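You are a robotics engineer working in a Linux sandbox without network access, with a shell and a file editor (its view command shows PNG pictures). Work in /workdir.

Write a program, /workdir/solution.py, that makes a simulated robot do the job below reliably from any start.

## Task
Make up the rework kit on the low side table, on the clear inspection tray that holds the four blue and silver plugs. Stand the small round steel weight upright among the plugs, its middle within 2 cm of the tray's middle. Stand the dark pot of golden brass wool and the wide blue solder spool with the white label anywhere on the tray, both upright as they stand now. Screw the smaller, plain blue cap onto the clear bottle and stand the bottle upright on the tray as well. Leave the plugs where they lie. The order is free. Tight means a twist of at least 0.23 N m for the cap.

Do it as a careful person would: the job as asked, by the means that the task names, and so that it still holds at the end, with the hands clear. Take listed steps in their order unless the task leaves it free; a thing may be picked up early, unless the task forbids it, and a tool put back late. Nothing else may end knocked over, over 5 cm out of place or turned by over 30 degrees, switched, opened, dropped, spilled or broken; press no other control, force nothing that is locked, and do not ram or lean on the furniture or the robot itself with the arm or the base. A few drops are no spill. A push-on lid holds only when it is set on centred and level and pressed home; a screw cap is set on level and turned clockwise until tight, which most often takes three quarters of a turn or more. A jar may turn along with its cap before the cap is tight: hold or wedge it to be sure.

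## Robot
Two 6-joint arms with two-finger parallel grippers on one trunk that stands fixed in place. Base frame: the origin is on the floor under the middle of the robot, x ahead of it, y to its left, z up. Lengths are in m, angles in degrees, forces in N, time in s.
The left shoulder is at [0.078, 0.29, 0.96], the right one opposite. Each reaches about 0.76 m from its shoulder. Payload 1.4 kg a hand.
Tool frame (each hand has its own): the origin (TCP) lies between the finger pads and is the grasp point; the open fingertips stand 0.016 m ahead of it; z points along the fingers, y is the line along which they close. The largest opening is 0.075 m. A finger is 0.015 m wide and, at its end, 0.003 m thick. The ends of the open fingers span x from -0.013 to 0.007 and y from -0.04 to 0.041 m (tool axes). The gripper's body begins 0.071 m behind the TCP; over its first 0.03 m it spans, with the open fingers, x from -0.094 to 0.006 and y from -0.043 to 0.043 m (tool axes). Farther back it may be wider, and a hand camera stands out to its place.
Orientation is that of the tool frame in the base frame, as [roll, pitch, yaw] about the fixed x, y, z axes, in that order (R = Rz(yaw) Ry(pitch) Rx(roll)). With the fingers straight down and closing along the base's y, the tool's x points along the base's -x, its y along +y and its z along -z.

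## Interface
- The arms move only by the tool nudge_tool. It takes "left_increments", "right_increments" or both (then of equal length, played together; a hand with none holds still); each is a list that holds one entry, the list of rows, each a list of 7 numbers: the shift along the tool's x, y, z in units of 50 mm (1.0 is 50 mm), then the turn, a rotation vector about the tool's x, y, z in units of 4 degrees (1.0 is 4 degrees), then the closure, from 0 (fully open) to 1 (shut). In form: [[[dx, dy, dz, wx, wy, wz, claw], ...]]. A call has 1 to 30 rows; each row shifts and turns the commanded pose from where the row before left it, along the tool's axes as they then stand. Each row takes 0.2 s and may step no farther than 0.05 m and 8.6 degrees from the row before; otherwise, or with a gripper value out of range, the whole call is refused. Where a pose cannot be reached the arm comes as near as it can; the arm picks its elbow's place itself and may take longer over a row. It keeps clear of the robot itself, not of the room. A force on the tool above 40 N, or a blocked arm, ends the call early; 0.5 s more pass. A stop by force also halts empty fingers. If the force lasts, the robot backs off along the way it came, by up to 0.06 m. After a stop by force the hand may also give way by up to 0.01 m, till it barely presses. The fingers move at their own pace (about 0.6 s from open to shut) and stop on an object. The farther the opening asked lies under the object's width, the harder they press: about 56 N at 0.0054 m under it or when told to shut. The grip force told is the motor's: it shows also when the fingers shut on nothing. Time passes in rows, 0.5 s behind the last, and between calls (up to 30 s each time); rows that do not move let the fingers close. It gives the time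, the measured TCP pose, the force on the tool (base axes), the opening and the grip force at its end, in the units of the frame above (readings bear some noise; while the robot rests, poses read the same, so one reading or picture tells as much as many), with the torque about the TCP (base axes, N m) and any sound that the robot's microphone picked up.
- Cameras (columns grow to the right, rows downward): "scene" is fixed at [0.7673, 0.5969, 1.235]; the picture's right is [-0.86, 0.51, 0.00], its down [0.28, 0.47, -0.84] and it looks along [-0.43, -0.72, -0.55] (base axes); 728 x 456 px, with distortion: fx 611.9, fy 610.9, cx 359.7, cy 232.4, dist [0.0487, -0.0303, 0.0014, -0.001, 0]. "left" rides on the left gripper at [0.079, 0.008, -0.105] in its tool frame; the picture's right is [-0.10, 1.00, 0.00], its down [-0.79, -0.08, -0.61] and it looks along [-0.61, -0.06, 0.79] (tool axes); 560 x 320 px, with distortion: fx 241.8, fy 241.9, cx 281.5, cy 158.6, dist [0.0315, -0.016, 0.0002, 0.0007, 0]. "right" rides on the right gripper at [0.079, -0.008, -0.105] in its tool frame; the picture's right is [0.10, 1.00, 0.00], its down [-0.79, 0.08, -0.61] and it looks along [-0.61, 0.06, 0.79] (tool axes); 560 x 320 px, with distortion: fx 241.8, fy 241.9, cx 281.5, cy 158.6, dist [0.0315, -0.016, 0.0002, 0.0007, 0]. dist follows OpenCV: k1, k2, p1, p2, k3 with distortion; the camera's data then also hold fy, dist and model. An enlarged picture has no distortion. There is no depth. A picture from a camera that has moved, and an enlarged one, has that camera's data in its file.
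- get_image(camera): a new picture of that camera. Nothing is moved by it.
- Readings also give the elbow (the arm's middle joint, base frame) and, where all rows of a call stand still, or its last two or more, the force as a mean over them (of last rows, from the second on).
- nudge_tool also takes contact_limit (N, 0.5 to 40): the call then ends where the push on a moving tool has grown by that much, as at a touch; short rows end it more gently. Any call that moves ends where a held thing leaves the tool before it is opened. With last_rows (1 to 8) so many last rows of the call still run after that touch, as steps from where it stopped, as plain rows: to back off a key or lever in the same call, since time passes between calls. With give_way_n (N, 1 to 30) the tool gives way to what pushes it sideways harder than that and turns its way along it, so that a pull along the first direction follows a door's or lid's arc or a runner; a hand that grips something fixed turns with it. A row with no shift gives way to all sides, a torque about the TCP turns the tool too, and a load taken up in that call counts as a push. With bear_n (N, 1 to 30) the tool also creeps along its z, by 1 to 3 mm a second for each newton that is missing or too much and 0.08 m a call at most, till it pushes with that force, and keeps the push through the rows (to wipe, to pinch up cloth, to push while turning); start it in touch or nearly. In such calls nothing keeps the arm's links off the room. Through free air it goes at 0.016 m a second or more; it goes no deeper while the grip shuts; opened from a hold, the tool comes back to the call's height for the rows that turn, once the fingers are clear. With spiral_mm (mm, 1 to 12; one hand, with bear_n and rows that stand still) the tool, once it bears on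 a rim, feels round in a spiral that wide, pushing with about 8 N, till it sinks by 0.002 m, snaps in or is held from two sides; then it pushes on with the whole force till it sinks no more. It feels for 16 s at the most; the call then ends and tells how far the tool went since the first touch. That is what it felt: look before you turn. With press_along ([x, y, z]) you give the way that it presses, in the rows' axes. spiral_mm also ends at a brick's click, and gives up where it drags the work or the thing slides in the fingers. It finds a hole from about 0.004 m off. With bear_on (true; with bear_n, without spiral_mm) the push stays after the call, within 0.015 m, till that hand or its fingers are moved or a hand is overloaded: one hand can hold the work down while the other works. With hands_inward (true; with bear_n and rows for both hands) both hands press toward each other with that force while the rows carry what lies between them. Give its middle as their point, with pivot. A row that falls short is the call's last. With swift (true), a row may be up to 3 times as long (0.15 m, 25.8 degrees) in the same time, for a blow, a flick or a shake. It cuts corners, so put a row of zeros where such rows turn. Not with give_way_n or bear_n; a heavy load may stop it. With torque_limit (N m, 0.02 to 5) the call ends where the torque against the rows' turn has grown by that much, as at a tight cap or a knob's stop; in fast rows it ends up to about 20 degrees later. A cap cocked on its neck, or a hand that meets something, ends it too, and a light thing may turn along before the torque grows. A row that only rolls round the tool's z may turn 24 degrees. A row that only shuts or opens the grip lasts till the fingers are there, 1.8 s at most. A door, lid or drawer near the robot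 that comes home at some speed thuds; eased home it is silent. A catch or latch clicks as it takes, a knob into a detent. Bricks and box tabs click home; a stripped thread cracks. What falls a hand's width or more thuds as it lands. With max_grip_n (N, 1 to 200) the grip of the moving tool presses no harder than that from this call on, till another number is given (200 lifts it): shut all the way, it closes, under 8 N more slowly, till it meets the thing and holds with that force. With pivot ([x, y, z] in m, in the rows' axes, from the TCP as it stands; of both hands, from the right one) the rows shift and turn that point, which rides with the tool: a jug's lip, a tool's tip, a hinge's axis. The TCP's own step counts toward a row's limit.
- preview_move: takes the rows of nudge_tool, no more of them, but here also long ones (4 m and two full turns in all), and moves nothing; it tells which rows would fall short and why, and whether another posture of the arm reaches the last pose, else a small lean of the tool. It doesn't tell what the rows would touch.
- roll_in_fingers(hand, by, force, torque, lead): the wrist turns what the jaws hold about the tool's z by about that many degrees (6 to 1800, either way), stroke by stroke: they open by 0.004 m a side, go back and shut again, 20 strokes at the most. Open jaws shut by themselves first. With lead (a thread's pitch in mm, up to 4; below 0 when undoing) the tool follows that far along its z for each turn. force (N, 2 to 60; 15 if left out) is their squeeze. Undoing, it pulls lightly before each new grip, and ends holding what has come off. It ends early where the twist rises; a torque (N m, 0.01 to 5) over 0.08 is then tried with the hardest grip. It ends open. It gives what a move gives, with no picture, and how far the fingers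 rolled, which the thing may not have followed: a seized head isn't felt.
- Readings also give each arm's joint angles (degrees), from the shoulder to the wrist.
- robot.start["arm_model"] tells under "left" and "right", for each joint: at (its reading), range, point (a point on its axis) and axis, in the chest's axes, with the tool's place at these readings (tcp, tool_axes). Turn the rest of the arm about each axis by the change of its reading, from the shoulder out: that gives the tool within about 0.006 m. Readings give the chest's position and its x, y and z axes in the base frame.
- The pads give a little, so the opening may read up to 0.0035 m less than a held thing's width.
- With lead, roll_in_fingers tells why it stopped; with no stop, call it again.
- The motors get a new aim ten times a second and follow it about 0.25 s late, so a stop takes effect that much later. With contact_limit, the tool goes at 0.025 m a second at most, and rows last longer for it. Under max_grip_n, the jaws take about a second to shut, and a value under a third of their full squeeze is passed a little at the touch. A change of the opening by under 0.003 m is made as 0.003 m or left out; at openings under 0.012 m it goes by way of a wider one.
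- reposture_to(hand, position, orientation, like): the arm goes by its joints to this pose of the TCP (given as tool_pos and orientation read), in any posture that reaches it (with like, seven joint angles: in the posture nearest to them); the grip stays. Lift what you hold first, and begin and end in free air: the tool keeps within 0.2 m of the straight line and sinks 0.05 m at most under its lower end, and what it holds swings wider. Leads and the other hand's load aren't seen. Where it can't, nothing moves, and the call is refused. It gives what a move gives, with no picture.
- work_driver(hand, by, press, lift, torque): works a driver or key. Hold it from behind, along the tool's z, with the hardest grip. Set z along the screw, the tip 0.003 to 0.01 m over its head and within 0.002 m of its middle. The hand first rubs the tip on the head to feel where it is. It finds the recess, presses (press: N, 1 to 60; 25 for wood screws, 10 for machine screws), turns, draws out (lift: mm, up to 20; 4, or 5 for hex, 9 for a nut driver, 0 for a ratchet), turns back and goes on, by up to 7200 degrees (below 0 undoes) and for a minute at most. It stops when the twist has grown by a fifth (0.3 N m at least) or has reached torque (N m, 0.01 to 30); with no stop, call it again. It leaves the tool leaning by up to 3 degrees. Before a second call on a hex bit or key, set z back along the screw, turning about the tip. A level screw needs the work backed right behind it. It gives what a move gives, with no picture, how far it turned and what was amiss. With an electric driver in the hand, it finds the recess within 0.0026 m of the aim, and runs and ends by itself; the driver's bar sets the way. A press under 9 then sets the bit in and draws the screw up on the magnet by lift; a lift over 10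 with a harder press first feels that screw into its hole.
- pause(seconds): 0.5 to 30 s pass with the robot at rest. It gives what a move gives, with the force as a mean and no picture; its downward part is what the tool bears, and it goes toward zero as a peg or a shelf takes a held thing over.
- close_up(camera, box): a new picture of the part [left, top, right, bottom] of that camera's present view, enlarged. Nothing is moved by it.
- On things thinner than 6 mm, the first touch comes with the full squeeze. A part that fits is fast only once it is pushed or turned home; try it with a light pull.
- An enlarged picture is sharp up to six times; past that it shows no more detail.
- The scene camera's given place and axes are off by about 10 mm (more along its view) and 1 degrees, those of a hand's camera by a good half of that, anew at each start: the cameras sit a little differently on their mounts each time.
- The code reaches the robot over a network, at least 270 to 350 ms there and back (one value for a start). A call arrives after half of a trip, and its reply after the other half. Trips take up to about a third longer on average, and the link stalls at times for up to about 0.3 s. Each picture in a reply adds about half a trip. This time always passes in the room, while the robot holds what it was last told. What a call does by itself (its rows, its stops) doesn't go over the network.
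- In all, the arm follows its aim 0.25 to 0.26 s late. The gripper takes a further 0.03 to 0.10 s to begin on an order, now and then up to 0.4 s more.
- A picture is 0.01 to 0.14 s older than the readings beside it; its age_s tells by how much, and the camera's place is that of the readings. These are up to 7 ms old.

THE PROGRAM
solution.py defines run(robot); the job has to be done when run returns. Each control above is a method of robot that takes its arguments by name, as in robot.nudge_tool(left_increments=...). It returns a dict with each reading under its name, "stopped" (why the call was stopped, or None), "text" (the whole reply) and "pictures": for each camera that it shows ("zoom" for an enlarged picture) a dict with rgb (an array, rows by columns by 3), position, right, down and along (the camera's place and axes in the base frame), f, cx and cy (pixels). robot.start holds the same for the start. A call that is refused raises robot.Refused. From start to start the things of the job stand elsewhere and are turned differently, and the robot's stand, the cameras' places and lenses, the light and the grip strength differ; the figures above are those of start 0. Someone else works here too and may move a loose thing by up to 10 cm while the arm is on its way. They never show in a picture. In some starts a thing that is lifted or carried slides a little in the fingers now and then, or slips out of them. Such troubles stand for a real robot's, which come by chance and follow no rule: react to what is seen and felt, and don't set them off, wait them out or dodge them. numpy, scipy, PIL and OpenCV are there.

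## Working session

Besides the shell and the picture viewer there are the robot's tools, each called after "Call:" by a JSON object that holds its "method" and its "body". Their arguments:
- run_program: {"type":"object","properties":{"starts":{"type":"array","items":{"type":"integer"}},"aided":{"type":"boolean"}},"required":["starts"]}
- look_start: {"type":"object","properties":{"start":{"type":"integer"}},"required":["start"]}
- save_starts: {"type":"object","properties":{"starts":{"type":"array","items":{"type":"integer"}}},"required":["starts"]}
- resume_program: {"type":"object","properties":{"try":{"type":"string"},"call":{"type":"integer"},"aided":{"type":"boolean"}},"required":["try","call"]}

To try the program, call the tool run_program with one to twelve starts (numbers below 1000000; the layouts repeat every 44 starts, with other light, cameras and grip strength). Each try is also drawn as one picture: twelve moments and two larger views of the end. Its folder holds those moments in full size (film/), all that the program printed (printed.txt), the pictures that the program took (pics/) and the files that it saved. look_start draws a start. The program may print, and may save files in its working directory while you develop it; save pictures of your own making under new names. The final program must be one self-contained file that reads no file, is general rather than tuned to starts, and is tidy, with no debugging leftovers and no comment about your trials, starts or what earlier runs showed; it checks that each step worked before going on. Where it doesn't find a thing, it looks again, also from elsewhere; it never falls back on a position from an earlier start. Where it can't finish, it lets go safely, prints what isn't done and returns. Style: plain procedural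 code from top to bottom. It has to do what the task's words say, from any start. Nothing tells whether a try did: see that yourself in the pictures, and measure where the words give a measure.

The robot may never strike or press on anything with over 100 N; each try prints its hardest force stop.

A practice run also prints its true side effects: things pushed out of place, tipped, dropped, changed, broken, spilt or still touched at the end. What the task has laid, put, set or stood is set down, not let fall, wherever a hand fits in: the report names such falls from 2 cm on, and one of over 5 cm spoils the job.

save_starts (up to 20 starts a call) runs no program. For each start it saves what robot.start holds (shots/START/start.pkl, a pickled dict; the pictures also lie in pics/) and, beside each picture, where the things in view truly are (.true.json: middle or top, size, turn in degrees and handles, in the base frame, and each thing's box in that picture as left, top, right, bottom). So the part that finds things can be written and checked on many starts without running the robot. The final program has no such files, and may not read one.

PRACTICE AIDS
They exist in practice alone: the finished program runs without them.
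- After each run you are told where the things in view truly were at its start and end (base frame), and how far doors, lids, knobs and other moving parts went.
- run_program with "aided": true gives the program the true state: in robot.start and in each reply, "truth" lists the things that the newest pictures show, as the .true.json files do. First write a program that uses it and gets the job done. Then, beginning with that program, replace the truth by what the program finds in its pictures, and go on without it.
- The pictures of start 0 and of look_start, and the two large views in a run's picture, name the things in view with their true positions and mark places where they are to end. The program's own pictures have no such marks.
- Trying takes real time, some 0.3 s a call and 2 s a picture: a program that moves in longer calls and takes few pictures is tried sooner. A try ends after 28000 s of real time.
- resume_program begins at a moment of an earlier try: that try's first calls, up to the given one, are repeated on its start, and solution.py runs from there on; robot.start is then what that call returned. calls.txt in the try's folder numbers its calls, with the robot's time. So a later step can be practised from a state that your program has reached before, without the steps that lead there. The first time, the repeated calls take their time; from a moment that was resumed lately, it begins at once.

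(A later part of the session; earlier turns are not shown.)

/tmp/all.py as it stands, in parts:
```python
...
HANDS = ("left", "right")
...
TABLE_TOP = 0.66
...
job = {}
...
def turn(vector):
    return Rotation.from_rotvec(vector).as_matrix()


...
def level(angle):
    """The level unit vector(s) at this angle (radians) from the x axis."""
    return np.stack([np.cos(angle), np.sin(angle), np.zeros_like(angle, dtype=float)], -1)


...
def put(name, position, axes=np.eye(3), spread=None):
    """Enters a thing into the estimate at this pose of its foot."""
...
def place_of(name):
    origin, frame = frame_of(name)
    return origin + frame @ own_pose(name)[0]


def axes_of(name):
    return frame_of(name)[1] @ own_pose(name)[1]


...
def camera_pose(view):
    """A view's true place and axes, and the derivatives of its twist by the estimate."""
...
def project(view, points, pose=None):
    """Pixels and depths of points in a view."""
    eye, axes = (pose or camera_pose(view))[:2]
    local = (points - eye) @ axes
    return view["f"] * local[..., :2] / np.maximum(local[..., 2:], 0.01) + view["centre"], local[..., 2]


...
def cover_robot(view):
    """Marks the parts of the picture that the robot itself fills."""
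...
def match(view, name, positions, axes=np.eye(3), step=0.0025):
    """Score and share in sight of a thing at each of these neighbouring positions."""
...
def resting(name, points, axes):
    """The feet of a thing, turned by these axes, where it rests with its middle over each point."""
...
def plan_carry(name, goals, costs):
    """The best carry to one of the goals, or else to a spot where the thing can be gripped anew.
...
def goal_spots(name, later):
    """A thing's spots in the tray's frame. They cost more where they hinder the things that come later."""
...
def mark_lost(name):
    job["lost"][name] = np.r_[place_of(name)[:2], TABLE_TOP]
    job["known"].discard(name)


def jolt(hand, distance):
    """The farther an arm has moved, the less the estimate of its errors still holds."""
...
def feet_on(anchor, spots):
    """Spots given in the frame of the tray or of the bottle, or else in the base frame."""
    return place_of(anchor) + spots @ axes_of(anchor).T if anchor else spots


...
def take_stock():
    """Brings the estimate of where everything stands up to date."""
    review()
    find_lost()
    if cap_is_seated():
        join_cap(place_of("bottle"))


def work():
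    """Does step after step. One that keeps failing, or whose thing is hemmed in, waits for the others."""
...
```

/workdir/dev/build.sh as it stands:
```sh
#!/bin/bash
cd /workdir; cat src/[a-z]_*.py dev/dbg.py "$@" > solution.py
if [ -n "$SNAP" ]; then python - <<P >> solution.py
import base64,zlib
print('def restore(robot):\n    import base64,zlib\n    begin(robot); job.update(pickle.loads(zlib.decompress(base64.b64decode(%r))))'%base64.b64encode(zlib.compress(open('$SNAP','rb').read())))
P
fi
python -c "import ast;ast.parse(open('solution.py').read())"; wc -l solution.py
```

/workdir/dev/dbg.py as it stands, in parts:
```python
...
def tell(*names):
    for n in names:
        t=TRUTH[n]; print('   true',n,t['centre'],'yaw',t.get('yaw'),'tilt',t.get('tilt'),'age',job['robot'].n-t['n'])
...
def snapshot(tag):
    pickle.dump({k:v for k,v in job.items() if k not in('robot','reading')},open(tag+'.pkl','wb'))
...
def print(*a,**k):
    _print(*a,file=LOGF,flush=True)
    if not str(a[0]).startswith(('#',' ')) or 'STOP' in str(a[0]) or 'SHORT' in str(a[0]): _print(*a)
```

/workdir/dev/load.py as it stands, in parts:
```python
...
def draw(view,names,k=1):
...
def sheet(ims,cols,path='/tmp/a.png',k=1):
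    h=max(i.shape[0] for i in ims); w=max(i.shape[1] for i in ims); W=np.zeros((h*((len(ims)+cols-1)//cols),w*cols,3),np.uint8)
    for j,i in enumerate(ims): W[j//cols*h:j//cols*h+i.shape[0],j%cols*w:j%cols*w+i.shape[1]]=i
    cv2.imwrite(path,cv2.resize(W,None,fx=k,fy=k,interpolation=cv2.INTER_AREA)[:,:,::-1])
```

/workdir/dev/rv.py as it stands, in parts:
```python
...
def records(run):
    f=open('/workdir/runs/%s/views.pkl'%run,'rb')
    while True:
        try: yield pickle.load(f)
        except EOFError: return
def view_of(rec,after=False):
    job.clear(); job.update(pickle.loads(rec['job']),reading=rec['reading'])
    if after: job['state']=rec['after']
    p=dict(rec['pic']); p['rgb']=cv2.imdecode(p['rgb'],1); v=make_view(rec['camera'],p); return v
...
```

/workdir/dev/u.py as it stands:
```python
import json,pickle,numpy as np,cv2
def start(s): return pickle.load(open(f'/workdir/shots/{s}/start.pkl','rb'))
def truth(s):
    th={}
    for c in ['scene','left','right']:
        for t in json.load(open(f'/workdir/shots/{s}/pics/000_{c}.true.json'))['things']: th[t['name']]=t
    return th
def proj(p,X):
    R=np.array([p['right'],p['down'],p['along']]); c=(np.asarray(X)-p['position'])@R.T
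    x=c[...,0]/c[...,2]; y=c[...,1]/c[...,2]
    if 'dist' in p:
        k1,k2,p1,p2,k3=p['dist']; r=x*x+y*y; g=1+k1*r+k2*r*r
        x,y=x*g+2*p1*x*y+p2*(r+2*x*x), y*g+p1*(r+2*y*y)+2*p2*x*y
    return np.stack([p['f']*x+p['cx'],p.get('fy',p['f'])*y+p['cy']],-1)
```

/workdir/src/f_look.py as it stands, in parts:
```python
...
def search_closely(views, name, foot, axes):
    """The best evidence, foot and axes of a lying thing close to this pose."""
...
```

View /workdir/runs/047_start1039/film.png

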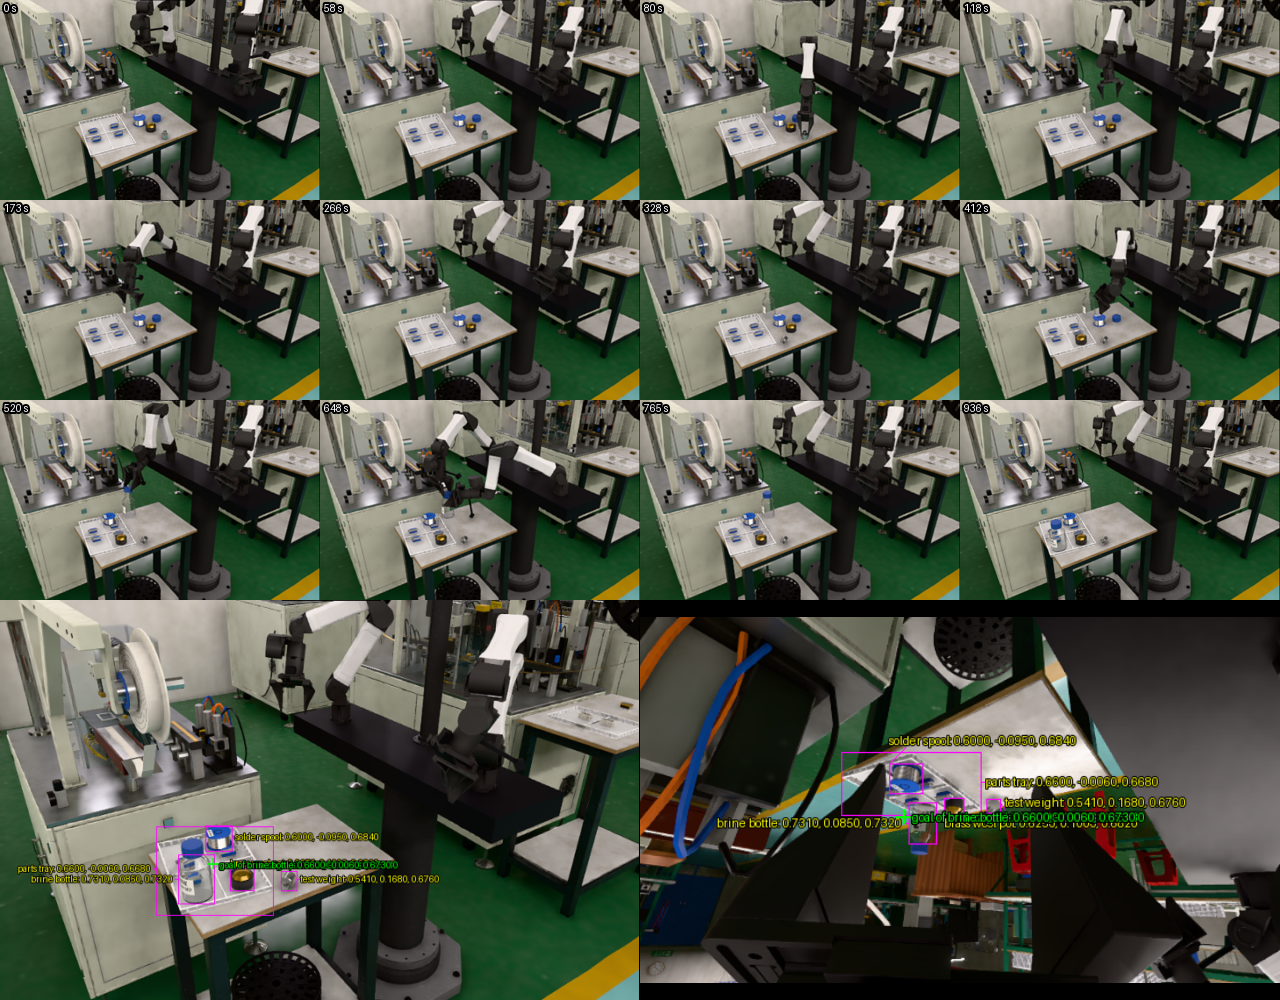

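```bash
cd /workdir && sed -n 15,110p runs/047_start1039/calls.txt | awk '{printf "%s:%s:%s  ", $1,$2,$4} END {print ""}'; ls runs/047_start1039/pics | head -80 | tr '\n' ' '; cat dev/dbg.py
```

```text
15:69.5:close_up  16:70.1:close_up  17:74.1:nudge_tool  18:74.5:close_up  19:75.9:nudge_tool  20:77.5:nudge_tool  21:77.8:close_up  22:79.7:nudge_tool  23:81.5:nudge_tool  24:86.6:nudge_tool  25:94.1:nudge_tool  26:96.8:nudge_tool  27:98.5:nudge_tool  28:98.9:close_up  29:99.4:close_up  30:100.0:close_up  31:102.3:close_up  32:102.9:close_up  33:103.4:close_up  34:118.2:nudge_tool  35:121.1:nudge_tool  36:121.5:close_up  37:122.0:close_up  38:122.5:close_up  39:137.4:nudge_tool  40:139.3:nudge_tool  41:145.3:nudge_tool  42:145.7:close_up  43:146.2:close_up  44:146.8:close_up  45:161.4:nudge_tool  46:169.5:nudge_tool  47:173.0:nudge_tool  48:173.3:close_up  49:173.9:close_up  50:174.4:close_up  51:190.7:nudge_tool  52:192.6:nudge_tool  53:199.2:nudge_tool  54:199.6:close_up  55:200.1:close_up  56:200.7:close_up  57:216.2:nudge_tool  58:223.7:nudge_tool  59:226.0:nudge_tool  60:226.3:close_up  61:226.9:close_up  62:227.4:close_up  63:243.5:nudge_tool  64:245.4:nudge_tool  65:250.9:nudge_tool  66:251.2:close_up  67:251.8:close_up  68:252.3:close_up  69:266.4:nudge_tool  70:275.4:nudge_tool  71:281.3:nudge_tool  72:281.6:close_up  73:282.2:close_up  74:282.7:close_up  75:287.9:nudge_tool  76:288.2:close_up  77:289.7:nudge_tool  78:291.1:nudge_tool  79:291.5:close_up  80:293.9:nudge_tool  81:295.5:nudge_tool  82:298.3:nudge_tool  83:304.8:nudge_tool  84:306.5:nudge_tool  85:306.9:close_up  86:307.4:close_up  87:308.0:close_up  88:311.6:close_up  89:312.2:close_up  90:312.8:close_up  91:328.1:nudge_tool  92:334.0:nudge_tool  93:334.3:close_up  94:334.9:close_up  95:335.4:close_up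  96:340.8:nudge_tool  97:341.2:close_up  98:342.6:nudge_tool  99:343.7:nudge_tool  100:345.1:nudge_tool  101:345.5:close_up  102:346.9:nudge_tool  103:348.4:nudge_tool  104:350.1:nudge_tool  105:355.3:nudge_tool  106:355.7:close_up  107:356.2:close_up  108:356.8:close_up  109:363.3:nudge_tool  110:363.6:close_up  
000_left.json 000_left.png 000_right.json 000_right.png 000_scene.json 000_scene.png 004_zoom.json 004_zoom.png 005_zoom.json 005_zoom.png 011_zoom.json 011_zoom.png 012_zoom.json 012_zoom.png 013_zoom.json 013_zoom.png 019_zoom.json 019_zoom.png 020_zoom.json 020_zoom.png 021_zoom.json 021_zoom.png 024_zoom.json 024_zoom.png 027_zoom.json 027_zoom.png 037_zoom.json 037_zoom.png 038_zoom.json 038_zoom.png 040_zoom.json 040_zoom.png 041_zoom.json 041_zoom.png 042_zoom.json 042_zoom.png 043_zoom.json 043_zoom.png 047_zoom.json 047_zoom.png 048_zoom.json 048_zoom.png 049_zoom.json 049_zoom.png 055_zoom.json 055_zoom.png 056_zoom.json 056_zoom.png 057_zoom.json 057_zoom.png 063_zoom.json 063_zoom.png 064_zoom.json 064_zoom.png 065_zoom.json 065_zoom.png 070_zoom.json 070_zoom.png 071_zoom.json 071_zoom.png 072_zoom.json 072_zoom.png 077_zoom.json 077_zoom.png 078_zoom.json 078_zoom.png 079_zoom.json 079_zoom.png 084_zoom.json 084_zoom.png 085_zoom.json 085_zoom.png 086_zoom.json 086_zoom.png 092_zoom.json 092_zoom.png 093_zoom.json 093_zoom.png 094_zoom.json 094_zoom.png 

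# ---- development only ----
import pickle, time
np.set_printoptions(linewidth=200, suppress=True, precision=1)
NM={'test weight':'weight','brass wool pot':'pot','solder spool':'spool','brine bottle':'bottle','cap':'cap','parts tray':'tray','inspection machine take-up spool':'reel'}
LOG=[]; TRUTH={}
class Spy:
    def __init__(self, robot):
        self.robot=robot; self.start=robot.start; self.Refused=robot.Refused; self.n=0; self.note(robot.start)
    def note(self, r):
        for t in r.get('truth') or []:
            if t['name'] in NM: TRUTH[NM[t['name']]]=dict(t,n=self.n)
    def __getattr__(self, name):
        def f(**k):
            r=getattr(self.robot,name)(**k); self.n+=1; self.note(r)
            if name=='close_up': self.pic=r['pictures']['zoom']
            if r.get('stopped') and 'torque grew' not in r['stopped']: print('#%d STOP'%self.n,r['stopped'])
            for k in r:
                if 'out of reach' in k: print('#%d SHORT'%self.n,k[:5],r[k])
            if name!='close_up' and ('heard' in r['text'] or 'sound' in r['text']): print('#%d'%self.n,[l for l in r['text'].split('\n') if 'heard' in l or 'sound' in l])
            return r
        return f
def foot(name):
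    t=TRUTH[name]; return np.array(t['centre'][:2]+[t['centre'][2]-t['size'][2]/2])
def errs():
    return ' '.join('%s%s'%(n[:3],((place_of(n)-foot(n.split()[-1]))*1e3).round().astype(int)) for n in THINGS if n in job['known'] and n.split()[-1] in TRUTH)
def tell(*names):
    for n in names:
        t=TRUTH[n]; print('   true',n,t['centre'],'yaw',t.get('yaw'),'tilt',t.get('tilt'),'age',job['robot'].n-t['n'])
def state(hand,tag=''):
    r=job['reading']; p,R=true_pose(hand)
    print('#%d'%job['robot'].n,tag,hand,'tcp',p*1e3,'F',r[hand+'_contact_force'],'M',r[hand+'_moment'],'w',r[hand+'_grip_width'],r[hand+'_grasp_force'])
def trace(tag,hand,name):
    ref='bottle' if name=='cap' and 'bottle' in job['known'] else 'tray'
    print('#%d'%job['robot'].n,tag,name,'est',(place_of(name)-place_of(ref))*1e3, 'true',(foot(name.split()[-1])-foot(ref))*1e3 if TRUTH else '','F',job['reading'][hand+'_contact_force'])
def keep(view,names=None,tag=''):
    return
    im=np.clip(view['colour'],0,255).astype(np.uint8); im[view['covered']>0]//=2
    rows,pixels,normals,scale,depth,slopes,owner=predict(view,names or list(job['known']))
    for q in pixels: cv2.circle(im,np.round(q).astype(int).tolist(),1,(255,0,0),-1)
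    cv2.imwrite('k%03d_%s%s.jpg'%(job['robot'].n,view['camera'],tag),im[:,:,::-1])
def traced(name,show=None):
    f=globals()[name]
    def g(*a,**k):
        n=job['robot'].n; t=time.process_time(); r=f(*a,**k)
        print('#%d-%d %s(%s) -> %s %.0fs %s'%(n,job['robot'].n,name,' '.join(str(x) if isinstance(x,str) else str(x*[1e3,1e3,1e3,1,1]//1) for x in a if isinstance(x,str) or getattr(x,'shape',0)==(5,)),show(r) if show else r,time.process_time()-t,errs() if name in('review','survey') else ''))
        return r
    globals()[name]=g
traced('review',lambda r:'%s %s'%(r[1],' '.join(c[0]+':'+''.join(sorted(n[0] if n!='capped bottle' else 'B' for n in s)) for c,s in r[0].items())))
for _n in('survey','take_up','set_down','go_in','seat_cap','travel','do_step','tighten','find_lost'): traced(_n)
traced('come_over',lambda r:None if r is None else r*1e3)
traced('plan_carry',lambda r:None if r is None else '%s %s %s'%(r[0],r[1]*[1e3,1e3,1e3,1,1]//1,r[2]))
traced('search_machine',lambda r:'%.2f %s'%(r,job['machine'][2][0]*1e3))
_fd=feel_down
def feel_down(hand,way,depth):
    r=_fd(hand,way,depth)
    for n in load_of(hand): trace('touch %.1f %.1f'%(r[0]*1e3,r[1]*1e3),hand,n)
    return r
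_mv=move
def move(hand,ways,*a,**k):
    r=_mv(hand,ways,*a,**k)
    if all(job['claw'][h]==1 for h in HANDS): print('#%d   turned %.0f twist %.2f %.2f'%(job['robot'].n,job['turned'],job['reading'][hand+'_moment'][2],job['reading'][other_hand(hand)+'_moment'][2]),bool(r))
    return r
traced('turn_stroke',lambda r:'%.0f %s'%r)
_sn=search_near
def search_near(views,name,centre,reach,*a):
    t=time.process_time(); r=_sn(views,name,centre,reach,*a)
    print('#%d search %s %d views reach %.2f -> %.2f %s lean %.0f'%(job['robot'].n,name,len(views),reach,r[0],r[1]*1e3,np.degrees(np.arccos(min(1,r[2][2,2])))),'%.0fs'%(time.process_time()-t)); return r
def begin(robot):
    job.clear(); job.update({'failed grips':{},'tried holds':[]},vacated=[],doubted=[],tight=False,turned=0.0,robot=Spy(robot),reading=robot.start,lean={h:np.zeros(6) for h in HANDS},claw={h:0.0 for h in HANDS},random=np.random.default_rng(0)); reset_estimate()
def snapshot(tag):
    pickle.dump({k:v for k,v in job.items() if k not in('robot','reading')},open(tag+'.pkl','wb'))
_run=run
def run(robot):
    try: _run(Spy(robot))
    finally: snapshot('end')
_survey=survey
def survey(start):
    _survey(start); snapshot('survey')
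_ts=take_stock
def take_stock():
    _ts(); pickle.dump({k:v for k,v in job.items() if k not in('robot','reading')},open('s%d.pkl'%job['robot'].n,'wb'))
_take=take
def take(*a,**k):
    v=_take(*a,**k); v['n']=job['robot'].n; p=dict(job['robot'].pic); p['rgb']=cv2.imencode('.jpg',p['rgb'],[cv2.IMWRITE_JPEG_QUALITY,95])[1]; v['raw']=p; return v
_absorb=absorb
VIEWS=open('views.pkl','wb'); SC=open('scores.txt','w')
def absorb(view):
    before=pickle.dumps({k:v for k,v in job.items() if k not in('robot','reading')})
    _absorb(view); r=view['seen']
    if 'raw' in view:
        pickle.dump(dict(n=view['n'],camera=view['camera'],pic=view.pop('raw'),job=before,after=job['state'],reading={k:v for k,v in job['reading'].items() if k not in('pictures','text')},truth=dict(TRUTH)),VIEWS); VIEWS.flush()
        SC.write('%d %s %s\n'%(view['n'],view['camera'],' '.join('%s%s:%.2f/%.1f'%('+' if n in r else '-',n.replace('capped ','C')[:3],*where_seen(view,n)[:2]) for n in THINGS if n in job['known']))); SC.flush()
    return r
_print=print; LOGF=open('log.txt','w')
def print(*a,**k):
    _print(*a,file=LOGF,flush=True)
    if not str(a[0]).startswith(('#',' ')) or 'STOP' in str(a[0]) or 'SHORT' in str(a[0]): _print(*a)
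```

```bash
cd /workdir && cp solution.py bak/solution_046.py && dev/build.sh
```

```text
2274 solution.py
```

Call:
{"method": "run_program", "body": {"starts": [1039], "aided": true}}

```text
start 1039: the program ran to its end; ended at 670 s after 317 calls; force stops 1, the hardest at 40 N; side effects: none; picture: runs/048_start1039/film.png
truly, at the start (base frame, m): test weight middle [0.43, 0.184, 0.682], turned 81.0 degrees; parts tray middle [0.66, -0.006, 0.668], turned 81.0 degrees; brass wool pot middle [0.448, 0.082, 0.678], turned 9.0 degrees; solder spool middle [0.468, -0.002, 0.68], turned -11.0 degrees; brine bottle middle [0.472, -0.113, 0.728], turned 72.0 degrees; cap middle [0.373, 0.02, 0.673], turned 90.0 degrees; data plug middle [0.6, -0.037, 0.674], turned 171.0 degrees
truly, at the end (base frame, m): test weight middle [0.664, -0.005, 0.692], turned 50.0 degrees; parts tray middle [0.66, -0.006, 0.668], turned 81.0 degrees; brass wool pot middle [0.63, 0.114, 0.682], turned -34.0 degrees; solder spool middle [0.597, -0.095, 0.684], turned 79.0 degrees; brine bottle middle [0.728, 0.085, 0.732], turned 96.0 degrees
truly, parts that move: inspection machine take-up spool turns from 0 (shut) to 360 (open) degrees: 0 at the start, 0 to 0 on the way, 0 at the end
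#57 STOP stopped in row 12 (left hand): the held thing left the tool; the commanded pose is now the measured one
The pot has slipped out of the left hand.
#114 STOP stopped in row 2 (right hand): the force on the tool passed its limit at 40 N (the readings are from after the stop); the commanded pose is now the measured one
The cap binds at over 0.5 N m after 434 degrees.
#310 SHORT left  row 1 (row 1: the arm is stretched; short by 0.0 m and 4.0 degrees)
The kit is made up.
```

```bash
cd /workdir && sed -n '/^#9[0-9]/,/^#13[0-9]/p' runs/048_start1039/log.txt | cut -c1-220 | head -50; ls dev
```

```text
#93 touch 2.2 8.3 pot est [-29.9 118.    6.3] true [-30.  120.    6.5] F [-10.7, 2.0, 4.9]
#79-95 set_down(left pot tray) -> True 6s 
#65-95 do_step(pot) -> True 14s 
#95-96 travel(left [224. 343. 910. -48.  28.]) -> True 1s 
#99 search weight 3 views reach 0.12 -> 0.53 [675.2   1.5 670. ] lean 0 0s
#99 search tray 3 views reach 0.12 -> 1.19 [669.7  -0.6 660. ] lean 0 1s
#96-99 review() -> True s:bcpstw l:bcstw r:bcpstw 2s cap[13  4  0] spo[12  5  0] pot[10  5  0] wei[11  6  0] bot[14  6  0] tra[12  7 -1]
#99-99 find_lost() -> True 0s 
#99-99 plan_carry(spool) -> right [480.   2. 692. -45.  40.] None 1s 
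#100-102 travel(right [462.  20. 748. -45.  40.]) -> True 1s 
#105 search weight 3 views reach 0.12 -> 0.54 [675.3   1.9 670. ] lean 0 0s
#105 search tray 3 views reach 0.12 -> 1.20 [671.8   3.9 660. ] lean 0 1s
#102-105 review() -> True s:bcpstw l:cstw r:bpstw 2s cap[13  5  0] spo[13  6  0] pot[10  6  0] wei[11  7  0] bot[14  6  0] tra[12  8 -1]
#99-105 come_over(right spool [480.   2. 692. -45.  40.]) -> [26.  0.] 3s 
#114 STOP stopped in row 2 (right hand): the force on the tool passed its limit at 40 N (the readings are from after the stop); the commanded pose is now the measured one
#105-116 go_in(right spool [  0.   0.  32. -45.  40.]) -> True 1s 
#99-118 take_up(right spool [480.   2. 692. -45.  40.]) -> True 4s 
#118-119 travel(right [606. -88. 740.  45.  39.]) -> True 2s 
#122 search pot 3 views reach 0.12 -> 0.60 [640.6 117.  664. ] lean 0 0s
#122 search weight 3 views reach 0.12 -> 0.61 [675.5   2.5 670. ] lean 0 0s
#122 search tray 3 views reach 0.12 -> 1.02 [671.9   2.4 660. ] lean 0 2s
#119-122 review() -> True s:bcpstw l:bcstw r:st 3s cap[13  5  0] spo[13  8  0] pot[11  6  0] wei[11  7  0] bot[14  7  0] tra[12  8 -1]
#122-122 find_lost() -> True 0s 
#132 touch -0.3 7.2 spool est [-61.5 -85.7   3.7] true [-63. -89.   4.] F [-6.3, -1.5, 2.1]
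#99-134 do_step(spool) -> True 12s 
#134-136 travel(right [ 224. -344.  910.   48.   28.]) -> True 1s 
build.sh
cal1.pkl
cal1.py
cal2.py
dbg.py
ed.py
fing.py
fit0.py
fs.py
fv.py
g1.py
g2.py
gi.py
h1.py
h2.py
h3.py
h4.py
h5.py
h6.py
h7.py
h8.py
h9.py
hh.py
hh2.py
hs.py
kin.py
load.py
log.sh
m1.pkl
m1.py
m10.py
m11.py
m12.py
m13.py
m2.py
m3.py
m4.py
m5.py
m6.py
m7.py
m8.py
m9.py
mem.py
p1.py
p2.py
p3.py
p4.py
p5.py
p6.py
p7.py
p8.py
pl.py
play.py
prof.py
q1.py
q2.py
q3.py
q4.py
q5.py
q6.py
q6s.py
q7.py
rr.py
rr2.py
rr3.py
rv.py
side.py
snap.py
sum.py
t1.py
t2.py
t3.py
t4.py
u.py
w1.py
w2.py
w3.py
ws0.py
ws1.py
ws2.py
wv.py
x1.py
x10.py
x11.py
x12.py
x13.py
x14.py
x15.py
x2.py
x3.py
x4.py
x5.py
x6.py
x7.py
x8.py
x9.py
```

```bash
cd /workdir && python - <<'E'
from PIL import Image
import glob
fs=['037','038','040','041','042','043','047','048','049','055','056','057']
import os
fs=sorted(glob.glob('runs/047_start1039/pics/0*_zoom.png'))
print([os.path.basename(f)[:3] for f in fs])
sel=[f for f in fs if os.path.basename(f)[:3] in ('041','042','043','047','048','049','055','056','057','063','064','065')]
W,H=480,290
im=Image.new('RGB',(W*3,H*4))
for i,f in enumerate(sel): im.paste(Image.open(f).resize((W,H)),(i%3*W,i//3*H))
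im.save('/tmp/a.png')
E
```

```text
['004', '005', '011', '012', '013', '019', '020', '021', '024', '027', '037', '038', '040', '041', '042', '043', '047', '048', '049', '055', '056', '057', '063', '064', '065', '070', '071', '072', '077', '078', '079', '084', '085', '086', '092', '093', '094', '096', '099']
```

View /tmp/a.png

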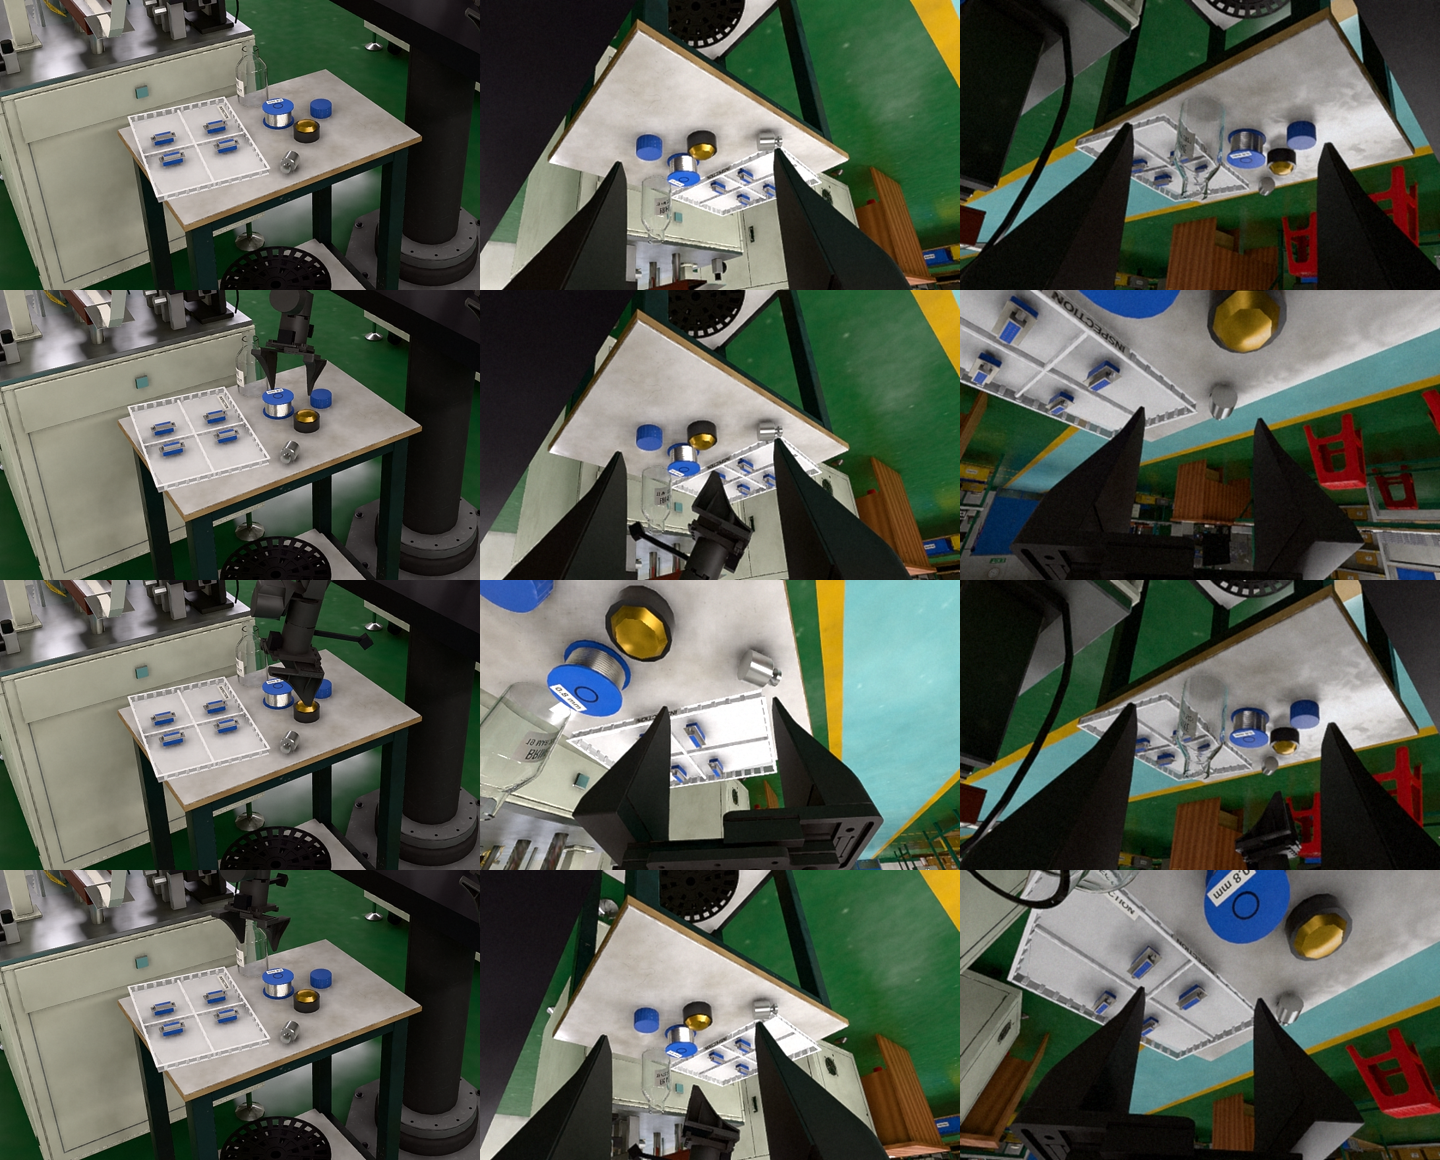

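```bash
cd /workdir && cat dev/x15.py | head -40; sed -n 22,36p runs/047_start1039/calls.txt; ls runs/048_start1039/*.pkl; head -12 runs/048_start1039/log.txt | cut -c1-200
```

```text
_tu=take_up; DROPPED=set()
def take_up(hand,name,way):
    ok=_tu(hand,name,way)
    if ok and name in ('weight',) and name not in DROPPED:
        DROPPED.add(name); w=present_way(hand); lean=50
        s=-1 if w[4]>30 else 1
        move(hand,[w+[0,0,-.01,0,s*lean]],.012)
        mark_lost(name); del job['held'][name]; job['fallen'].add(name); grip(hand,.075); job['robot'].pause(seconds=2); print('DROPPED',name); take('scene'); tell(name.split()[-1])
        move(hand,[shifted(present_way(hand),.05)]); return False
    return ok
_sl=steps_left
def steps_left():
    return [s for s in _sl() if s=='weight']
22 79.7 s nudge_tool
23 81.5 s nudge_tool
24 86.6 s nudge_tool
25 94.1 s nudge_tool
26 96.8 s nudge_tool
27 98.5 s nudge_tool
28 98.9 s close_up
29 99.4 s close_up
30 100.0 s close_up
31 102.3 s close_up
32 102.9 s close_up
33 103.4 s close_up
34 118.2 s nudge_tool
35 121.1 s nudge_tool
36 121.5 s close_up
runs/048_start1039/end.pkl
runs/048_start1039/s139.pkl
runs/048_start1039/s176.pkl
runs/048_start1039/s278.pkl
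runs/048_start1039/s317.pkl
runs/048_start1039/s45.pkl
runs/048_start1039/s65.pkl
runs/048_start1039/s99.pkl
runs/048_start1039/survey.pkl
runs/048_start1039/views.pkl
#0 search spool 1 views reach 0.36 -> 0.33 [472.  -5. 660.] lean 0 1s
#0 search pot 1 views reach 0.36 -> 0.35 [451.  79. 660.] lean 0 0s
#0 search cap 1 views reach 0.36 -> 0.40 [376.  16. 660.] lean 0 0s
#0 search tray 1 views reach 0.30 -> 0.38 [668.  -2. 660.] lean 0 0s
#4 search tray 5 views reach 0.12 -> 2.15 [667.3  -0.8 660. ] lean 0 2s
#4-4 search_machine() -> 1.83 [ 814.   133.7 1175. ] 7s 
#4-5 travel(left [224. 343. 910. -45.  28.]) -> True 0s 
#5-7 travel(right [ 224. -344.  910.   51.   28.]) -> True 1s 
#10 search tray 5 views reach 0.12 -> 1.75 [671.5   6.1 660. ] lean 0 3s
#10-10 search_machine() -> 2.39 [ 817.2  137.6 1175. ] 11s 
#10 search bottle 5 views reach 0.36 -> 1.15 [ 487.  -104.5  660. ] lean 0 4s
#10 search weight 5 views reach 0.36 -> 1.16 [439.  189.5 660. ] lean 0 3s
```

```bash
cd /workdir && cat > dev/y1.py <<'E'
_sl=steps_left
def steps_left():
    return [s for s in _sl() if s=='weight']
def run(robot):
    restore(robot)
    job['vacated'].append(place_of('weight'))
    mark_lost('weight'); job['lost']['weight']=np.array([0.525,0.165,TABLE_TOP]); job['fallen'].add('weight')
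    for h in HANDS: jolt(h,1.0); job['lean'][h]=np.zeros(6)
    try:
        take_stock(); print('# weight',place_of('weight')*1e3,axes_of('weight')[:,2]*100); tell('weight')
        work()
    finally: snapshot('end')
E
SNAP=runs/048_start1039/survey.pkl dev/build.sh dev/y1.py
```

```text
2289 solution.py
```

Call:
{"method": "resume_program", "body": {"try": "047_start1039", "call": 27, "aided": true}}

```text
start 1039: the program ran to its end; ended at 252 s after 42 calls; force stops 0; side effects: check weight tipped; test weight was let fall 3 cm into its place; picture: runs/049_start1039/film.png
truly, at the start (base frame, m): test weight middle [0.43, 0.184, 0.682], turned 81.0 degrees; parts tray middle [0.66, -0.006, 0.668], turned 81.0 degrees; brass wool pot middle [0.448, 0.082, 0.678], turned 9.0 degrees; solder spool middle [0.468, -0.002, 0.68], turned -11.0 degrees; brine bottle middle [0.472, -0.113, 0.728], turned 72.0 degrees; cap middle [0.373, 0.02, 0.673], turned 90.0 degrees; data plug middle [0.6, -0.037, 0.674], turned 171.0 degrees
truly, at the end (base frame, m): test weight middle [0.541, 0.168, 0.676], turned 130.0 degrees; parts tray middle [0.66, -0.006, 0.668], turned 81.0 degrees; brass wool pot middle [0.448, 0.082, 0.678], turned 9.0 degrees; solder spool middle [0.468, -0.002, 0.68], turned -11.0 degrees; brine bottle middle [0.472, -0.113, 0.728], turned 72.0 degrees; cap middle [0.373, 0.02, 0.673], turned 90.0 degrees
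truly, parts that move: inspection machine take-up spool turns from 0 (shut) to 360 (open) degrees: 0 at the start, 0 to 0 on the way, 0 at the end
```

```bash
cd /workdir && cut -c1-200 runs/049_start1039/log.txt | grep -v "search tray" | head -70
```

```text
#0-3 review() -> True s:bcpst l:bcpst r:bcpst 1s cap[11  5  0] spo[11  6  0] pot[10  6  1] bot[13  7  0] tra[10  9  0]
#6 search weight 3 views reach 0.36 -> 0.13 [393. 495. 660.] lean 0 5s
#6-8 travel(right [464. 104. 765.  45.  30.]) -> True 1s 
#11 search weight 3 views reach 0.36 -> 0.25 [687. -18. 664.] lean 0 6s
#11-13 travel(right [ 224. -344.  910.   47.   28.]) -> True 1s 
#13-14 travel(left [504. 170. 794. -17.   0.]) -> True 1s 
#17 search weight 3 views reach 0.36 -> 0.30 [554.4 178.  675.8] lean 90 6s
#17-18 travel(left [224. 343. 910. -50.  28.]) -> True 1s 
#18-20 travel(right [490.  12. 784.  35.  15.]) -> True 1s 
#23 search weight 3 views reach 0.36 -> 0.12 [ 396. -171.  660.] lean 0 6s
#23-25 travel(right [ 224. -344.  910.   47.   28.]) -> True 1s 
#25-26 travel(left [589. 190. 784. -12.  15.]) -> True 0s 
#29 search weight 3 views reach 0.36 -> 0.28 [553.4 177.  675.8] lean 90 5s
#29-30 travel(left [224. 343. 910. -50.  28.]) -> True 1s 
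#30-32 travel(right [412. 159. 759.  52.  45.]) -> True 1s 
#35 search weight 3 views reach 0.36 -> 0.27 [616.   74.5 688.1] lean 90 6s
#35-37 travel(right [ 224. -344.  910.   47.   28.]) -> True 1s 
#37-38 travel(left [387. 152. 794. -25.   0.]) -> True 0s 
#41 search weight 3 views reach 0.36 -> 0.26 [554.4 177.5 675.8] lean 90 6s
#41-42 travel(left [224. 343. 910. -50.  28.]) -> True 1s 
#3-42 find_lost() -> False 51s 
# weight [440.1 187.9 660. ] [  0.   0. 100.]
   true weight [0.541, 0.168, 0.676] yaw 130.0 tilt 90 age 0
```

```bash
cd /workdir && cat dev/rv.py | head -30; cat dev/load.py; cat dev/ed.py; cat dev/h9.py | head -30
```

```text
from load import *
def records(run):
    f=open('/workdir/runs/%s/views.pkl'%run,'rb')
    while True:
        try: yield pickle.load(f)
        except EOFError: return
def view_of(rec,after=False):
    job.clear(); job.update(pickle.loads(rec['job']),reading=rec['reading'])
    if after: job['state']=rec['after']
    p=dict(rec['pic']); p['rgb']=cv2.imdecode(p['rgb'],1); v=make_view(rec['camera'],p); return v
if __name__=='__main__':
    ims=[]; want=list(map(int,sys.argv[2:]))
    for rec in records(sys.argv[1]):
        if rec['n'] in want:
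            v=view_of(rec,True); cover_robot(v); im=draw(v,[n for n in THINGS if n in job['known']]); im=cv2.resize(im,(560,320)); cv2.putText(im,'%d %s'%(rec['n'],rec['camera']),(5,20),0,.6,(255,255,0),2); ims.append(im)
    sheet(ims,2)
import glob,types,sys,pickle,json,numpy as np,cv2,time
np.set_printoptions(linewidth=200,suppress=True,precision=2)
src=''.join(open(f).read() for f in sorted(glob.glob('/workdir/src/[a-z]_*.py')))
open('/tmp/all.py','w').write(src)
exec(compile(src,'/tmp/all.py','exec'))
from u import start,truth
NM={'test weight':'weight','brass wool pot':'pot','solder spool':'spool','brine bottle':'bottle','cap':'cap','parts tray':'tray'}
_mv=make_view
def make_view(camera,picture):
    v=_mv(camera,picture); rgb=picture['rgb']
    if 'dist' in picture:
        f=picture['f']; rgb=cv2.undistort(rgb,np.array([[f,0,picture['cx']],[0,picture['fy'],picture['cy']],[0,0,1]]),np.array(picture['dist'],float),None,np.array([[f,0,picture['cx']],[0,f,picture['cy']],[0,0,1]]))
    v['colour']=rgb*(170/max(np.percentile(rgb.mean(2),90),60)); return v
def tw(tr):
    tr=tr.values() if isinstance(tr,dict) else tr
    return {NM[t['name']]:(np.array(t['centre'][:2]+[t['foot_top_z'][0]]),t['yaw']) for t in tr if t['name'] in NM}
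def fresh(reading):
    job.clear(); job.update(reading=reading,vacated=[],doubted=[],tight=False,turned=0.0,lean={h:np.zeros(6) for h in HANDS},claw=dict.fromkeys(HANDS,0.0)); job['failed grips']={}; job['tried holds']=[]; job['random']=np.random.default_rng(0); reset_estimate()
def draw(view,names,k=1):
    im=np.clip(view['colour'],0,255).astype(np.uint8); im[view['covered']>0]//=2; im[view['covered']>0,0]+=30
    im=cv2.resize(im,None,fx=k,fy=k,interpolation=cv2.INTER_CUBIC)
    if not names: return im
    rows,pixels,normals,scale,depth,slopes,owner=predict(view,names)
    if not len(rows): return im
    off,ok=edge_offsets(view,rows,pixels,normals,scale,2)
    for q,o,g in zip(pixels,off,ok): cv2.circle(im,np.round((q+.5)*k-.5).astype(int).tolist(),1,(0,255,0) if abs(o)<1.2 and g else (255,0,0),-1)
    return im
def sheet(ims,cols,path='/tmp/a.png',k=1):
    h=max(i.shape[0] for i in ims); w=max(i.shape[1] for i in ims); W=np.zeros((h*((len(ims)+cols-1)//cols),w*cols,3),np.uint8)
    for j,i in enumerate(ims): W[j//cols*h:j//cols*h+i.shape[0],j%cols*w:j%cols*w+i.shape[1]]=i
    cv2.imwrite(path,cv2.resize(W,None,fx=k,fy=k,interpolation=cv2.INTER_AREA)[:,:,::-1])
def rep(path, old, new, count=1):
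    s=open('/workdir/src/'+path).read()
    assert s.count(old)==count, (path, s.count(old), old)
    open('/workdir/src/'+path,'w').write(s.replace(old,new))
import pickle,sys,numpy as np
np.set_printoptions(linewidth=200,suppress=True,precision=1)
for tag in sys.argv[1:]:
    O=sum((pickle.load(open('/tmp/h8_%s_%d.pkl'%(tag,p),'rb')) for p in(0,1)),[]); print(tag)
    for name in ('weight','pot','spool','cap','bottle','capped bottle'):
        o=[x for x in O if x[2]==name]; e=np.array([x[5] if not np.isnan(x[5][0]) else x[4] for x in o]); e=e[~np.isnan(e[:,0])]
        print('  %-14s'%name,len(e),'2nd look',sum(x[3]>1 for x in o),'xy',np.percentile(np.hypot(e[:,0],e[:,1]),[50,90,97,100]),'|z|',np.percentile(abs(e[:,2]),[50,90,97,100]),'z mean %.1f'%e[:,2].mean())
```

```bash
cd /workdir/dev && export OMP_NUM_THREADS=1 OPENBLAS_NUM_THREADS=1 && cat > r1.py <<'E'
from rv import *
recs=list(records('049_start1039'))
rec=recs[2]; view_of(rec,True)
job['lost']={}
name='weight'
def lie(p,ang):
    ax=turn(np.pi/2*level(np.radians(ang+90.0)))
    foot=resting(name,np.array([[*p,0]]),ax)[0]
    put(name,foot,ax); job['fallen'].add(name)
for p in [(0.553,0.177),(0.45,0.17),(0.38,0.12),(0.53,0.06),(0.53,-0.05),(0.40,-0.07),(0.63,0.115),(0.60,-0.095),(0.72,0.08)]:
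    s=''
    for ang in range(0,360,20):
        lie(p,ang)
        spots,costs=goal_spots(name,[])
        r=plan_carry(name,feet_on('tray',spots),costs)
        s+='  . ' if r is None else ' %s%s '%(r[0][0],'d' if r[2] is None else 'm')
    print(p,s,flush=True)
E
time python r1.py
```

```text
(0.553, 0.177)   .   .   .   .  lm  lm  lm  lm  lm  lm  lm   .   .   .   .   .   .   . 
(0.45, 0.17)   .   .  ld  ld  lm  lm  lm  lm  lm  lm  lm  lm   .   .   .   .   .   . 
(0.38, 0.12)   .   .  ld  lm  lm  lm  lm  lm  lm  lm  lm  lm  lm   .   .   .   .   . 
(0.53, 0.06)   .   .   .   .  lm  lm  lm  lm   .   .   .  lm   .   .   .   .   .   . 
(0.53, -0.05)   .   .   .   .   .   .   .   .   .   .   .   .   .   .   .   .   .   . 
(0.4, -0.07)   .   .   .   .   .  lm  lm  lm  lm  lm  lm  lm   .   .   .   .   .   . 
(0.63, 0.115)   .   .   .   .   .  lm  lm  lm  lm   .   .   .   .   .   .   .   .   . 
(0.6, -0.095)   .   .   .   .   .   .  lm   .   .   .   .   .   .   .   .   .   .   . 
(0.72, 0.08)   .   .   .   .   .   .   .   .   .   .   .   .   .   .   .   .   .   . 
real	5m33.873s
user	5m29.446s
sys	0m1.385s
```

```bash
cd /workdir/dev && export OMP_NUM_THREADS=1 OPENBLAS_NUM_THREADS=1 && cat > r2.py <<'E'
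from rv import *
recs=list(records('049_start1039'))
ims=[]
ax=turn(np.pi/2*level(np.radians(130.0)))
for rec in recs:
    if rec['n'] not in (1,2,3,11,16,23,28,35,40): continue
    v=view_of(rec,True); cover_robot(v)
    foot=np.array([.5535,.1775,TABLE_TOP+.0158])-.0215*ax[:,2]
    put('weight',np.array([.5544,.178,.6758]),ax) if 0 else None
    sc,ft,a=search_closely([v],'weight',foot,ax)
    put('weight',ft,a)
    print(rec['n'],rec['camera'],'%.2f'%sc,ft*1e3,np.degrees(np.arctan2(a[1,2],a[0,2])),match(v,'weight',ft[None],a,.003))
    im=draw(v,['weight'],4); c=(project(v,ft+.02*a[:,2])[0]*4).astype(int)
    r=int(4*v['f']*.045/np.linalg.norm(camera_pose(v)[0]-ft))
    im=cv2.getRectSubPix(im,(2*r,2*r),tuple(map(float,c))); ims.append(cv2.resize(im,(300,300)))
sheet(ims,5)
E
python r2.py
```

```text
1 scene 0.20 [532.03 156.56 675.78] 44.00000000000001 (array([0.46]), array([1.]))
2 left -0.14 [533.11 155.52 675.78] 48.00000000000001 (array([0.12]), array([0.65]))
3 right 0.14 [536.53 165.56 675.78] 44.00000000000001 (array([0.4]), array([1.]))
11 right 0.11 [531.03 157.68 675.78] 40.0 (array([0.37]), array([1.]))
16 left -0.00 [535.53 159.18 675.78] 40.0 (array([0.25]), array([1.]))
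23 right 0.01 [541.76 154.56 675.78] 52.0 (array([0.04]), array([0.07]))
28 left -0.02 [533.11 160.36 675.78] 36.0 (array([0.24]), array([0.71]))
35 right 0.17 [545.11 166.02 675.78] 48.00000000000001 (array([0.43]), array([1.]))
40 left 0.00 [528.52 161.41 675.78] 27.999999999999996 (array([0.]), array([0.]))
```

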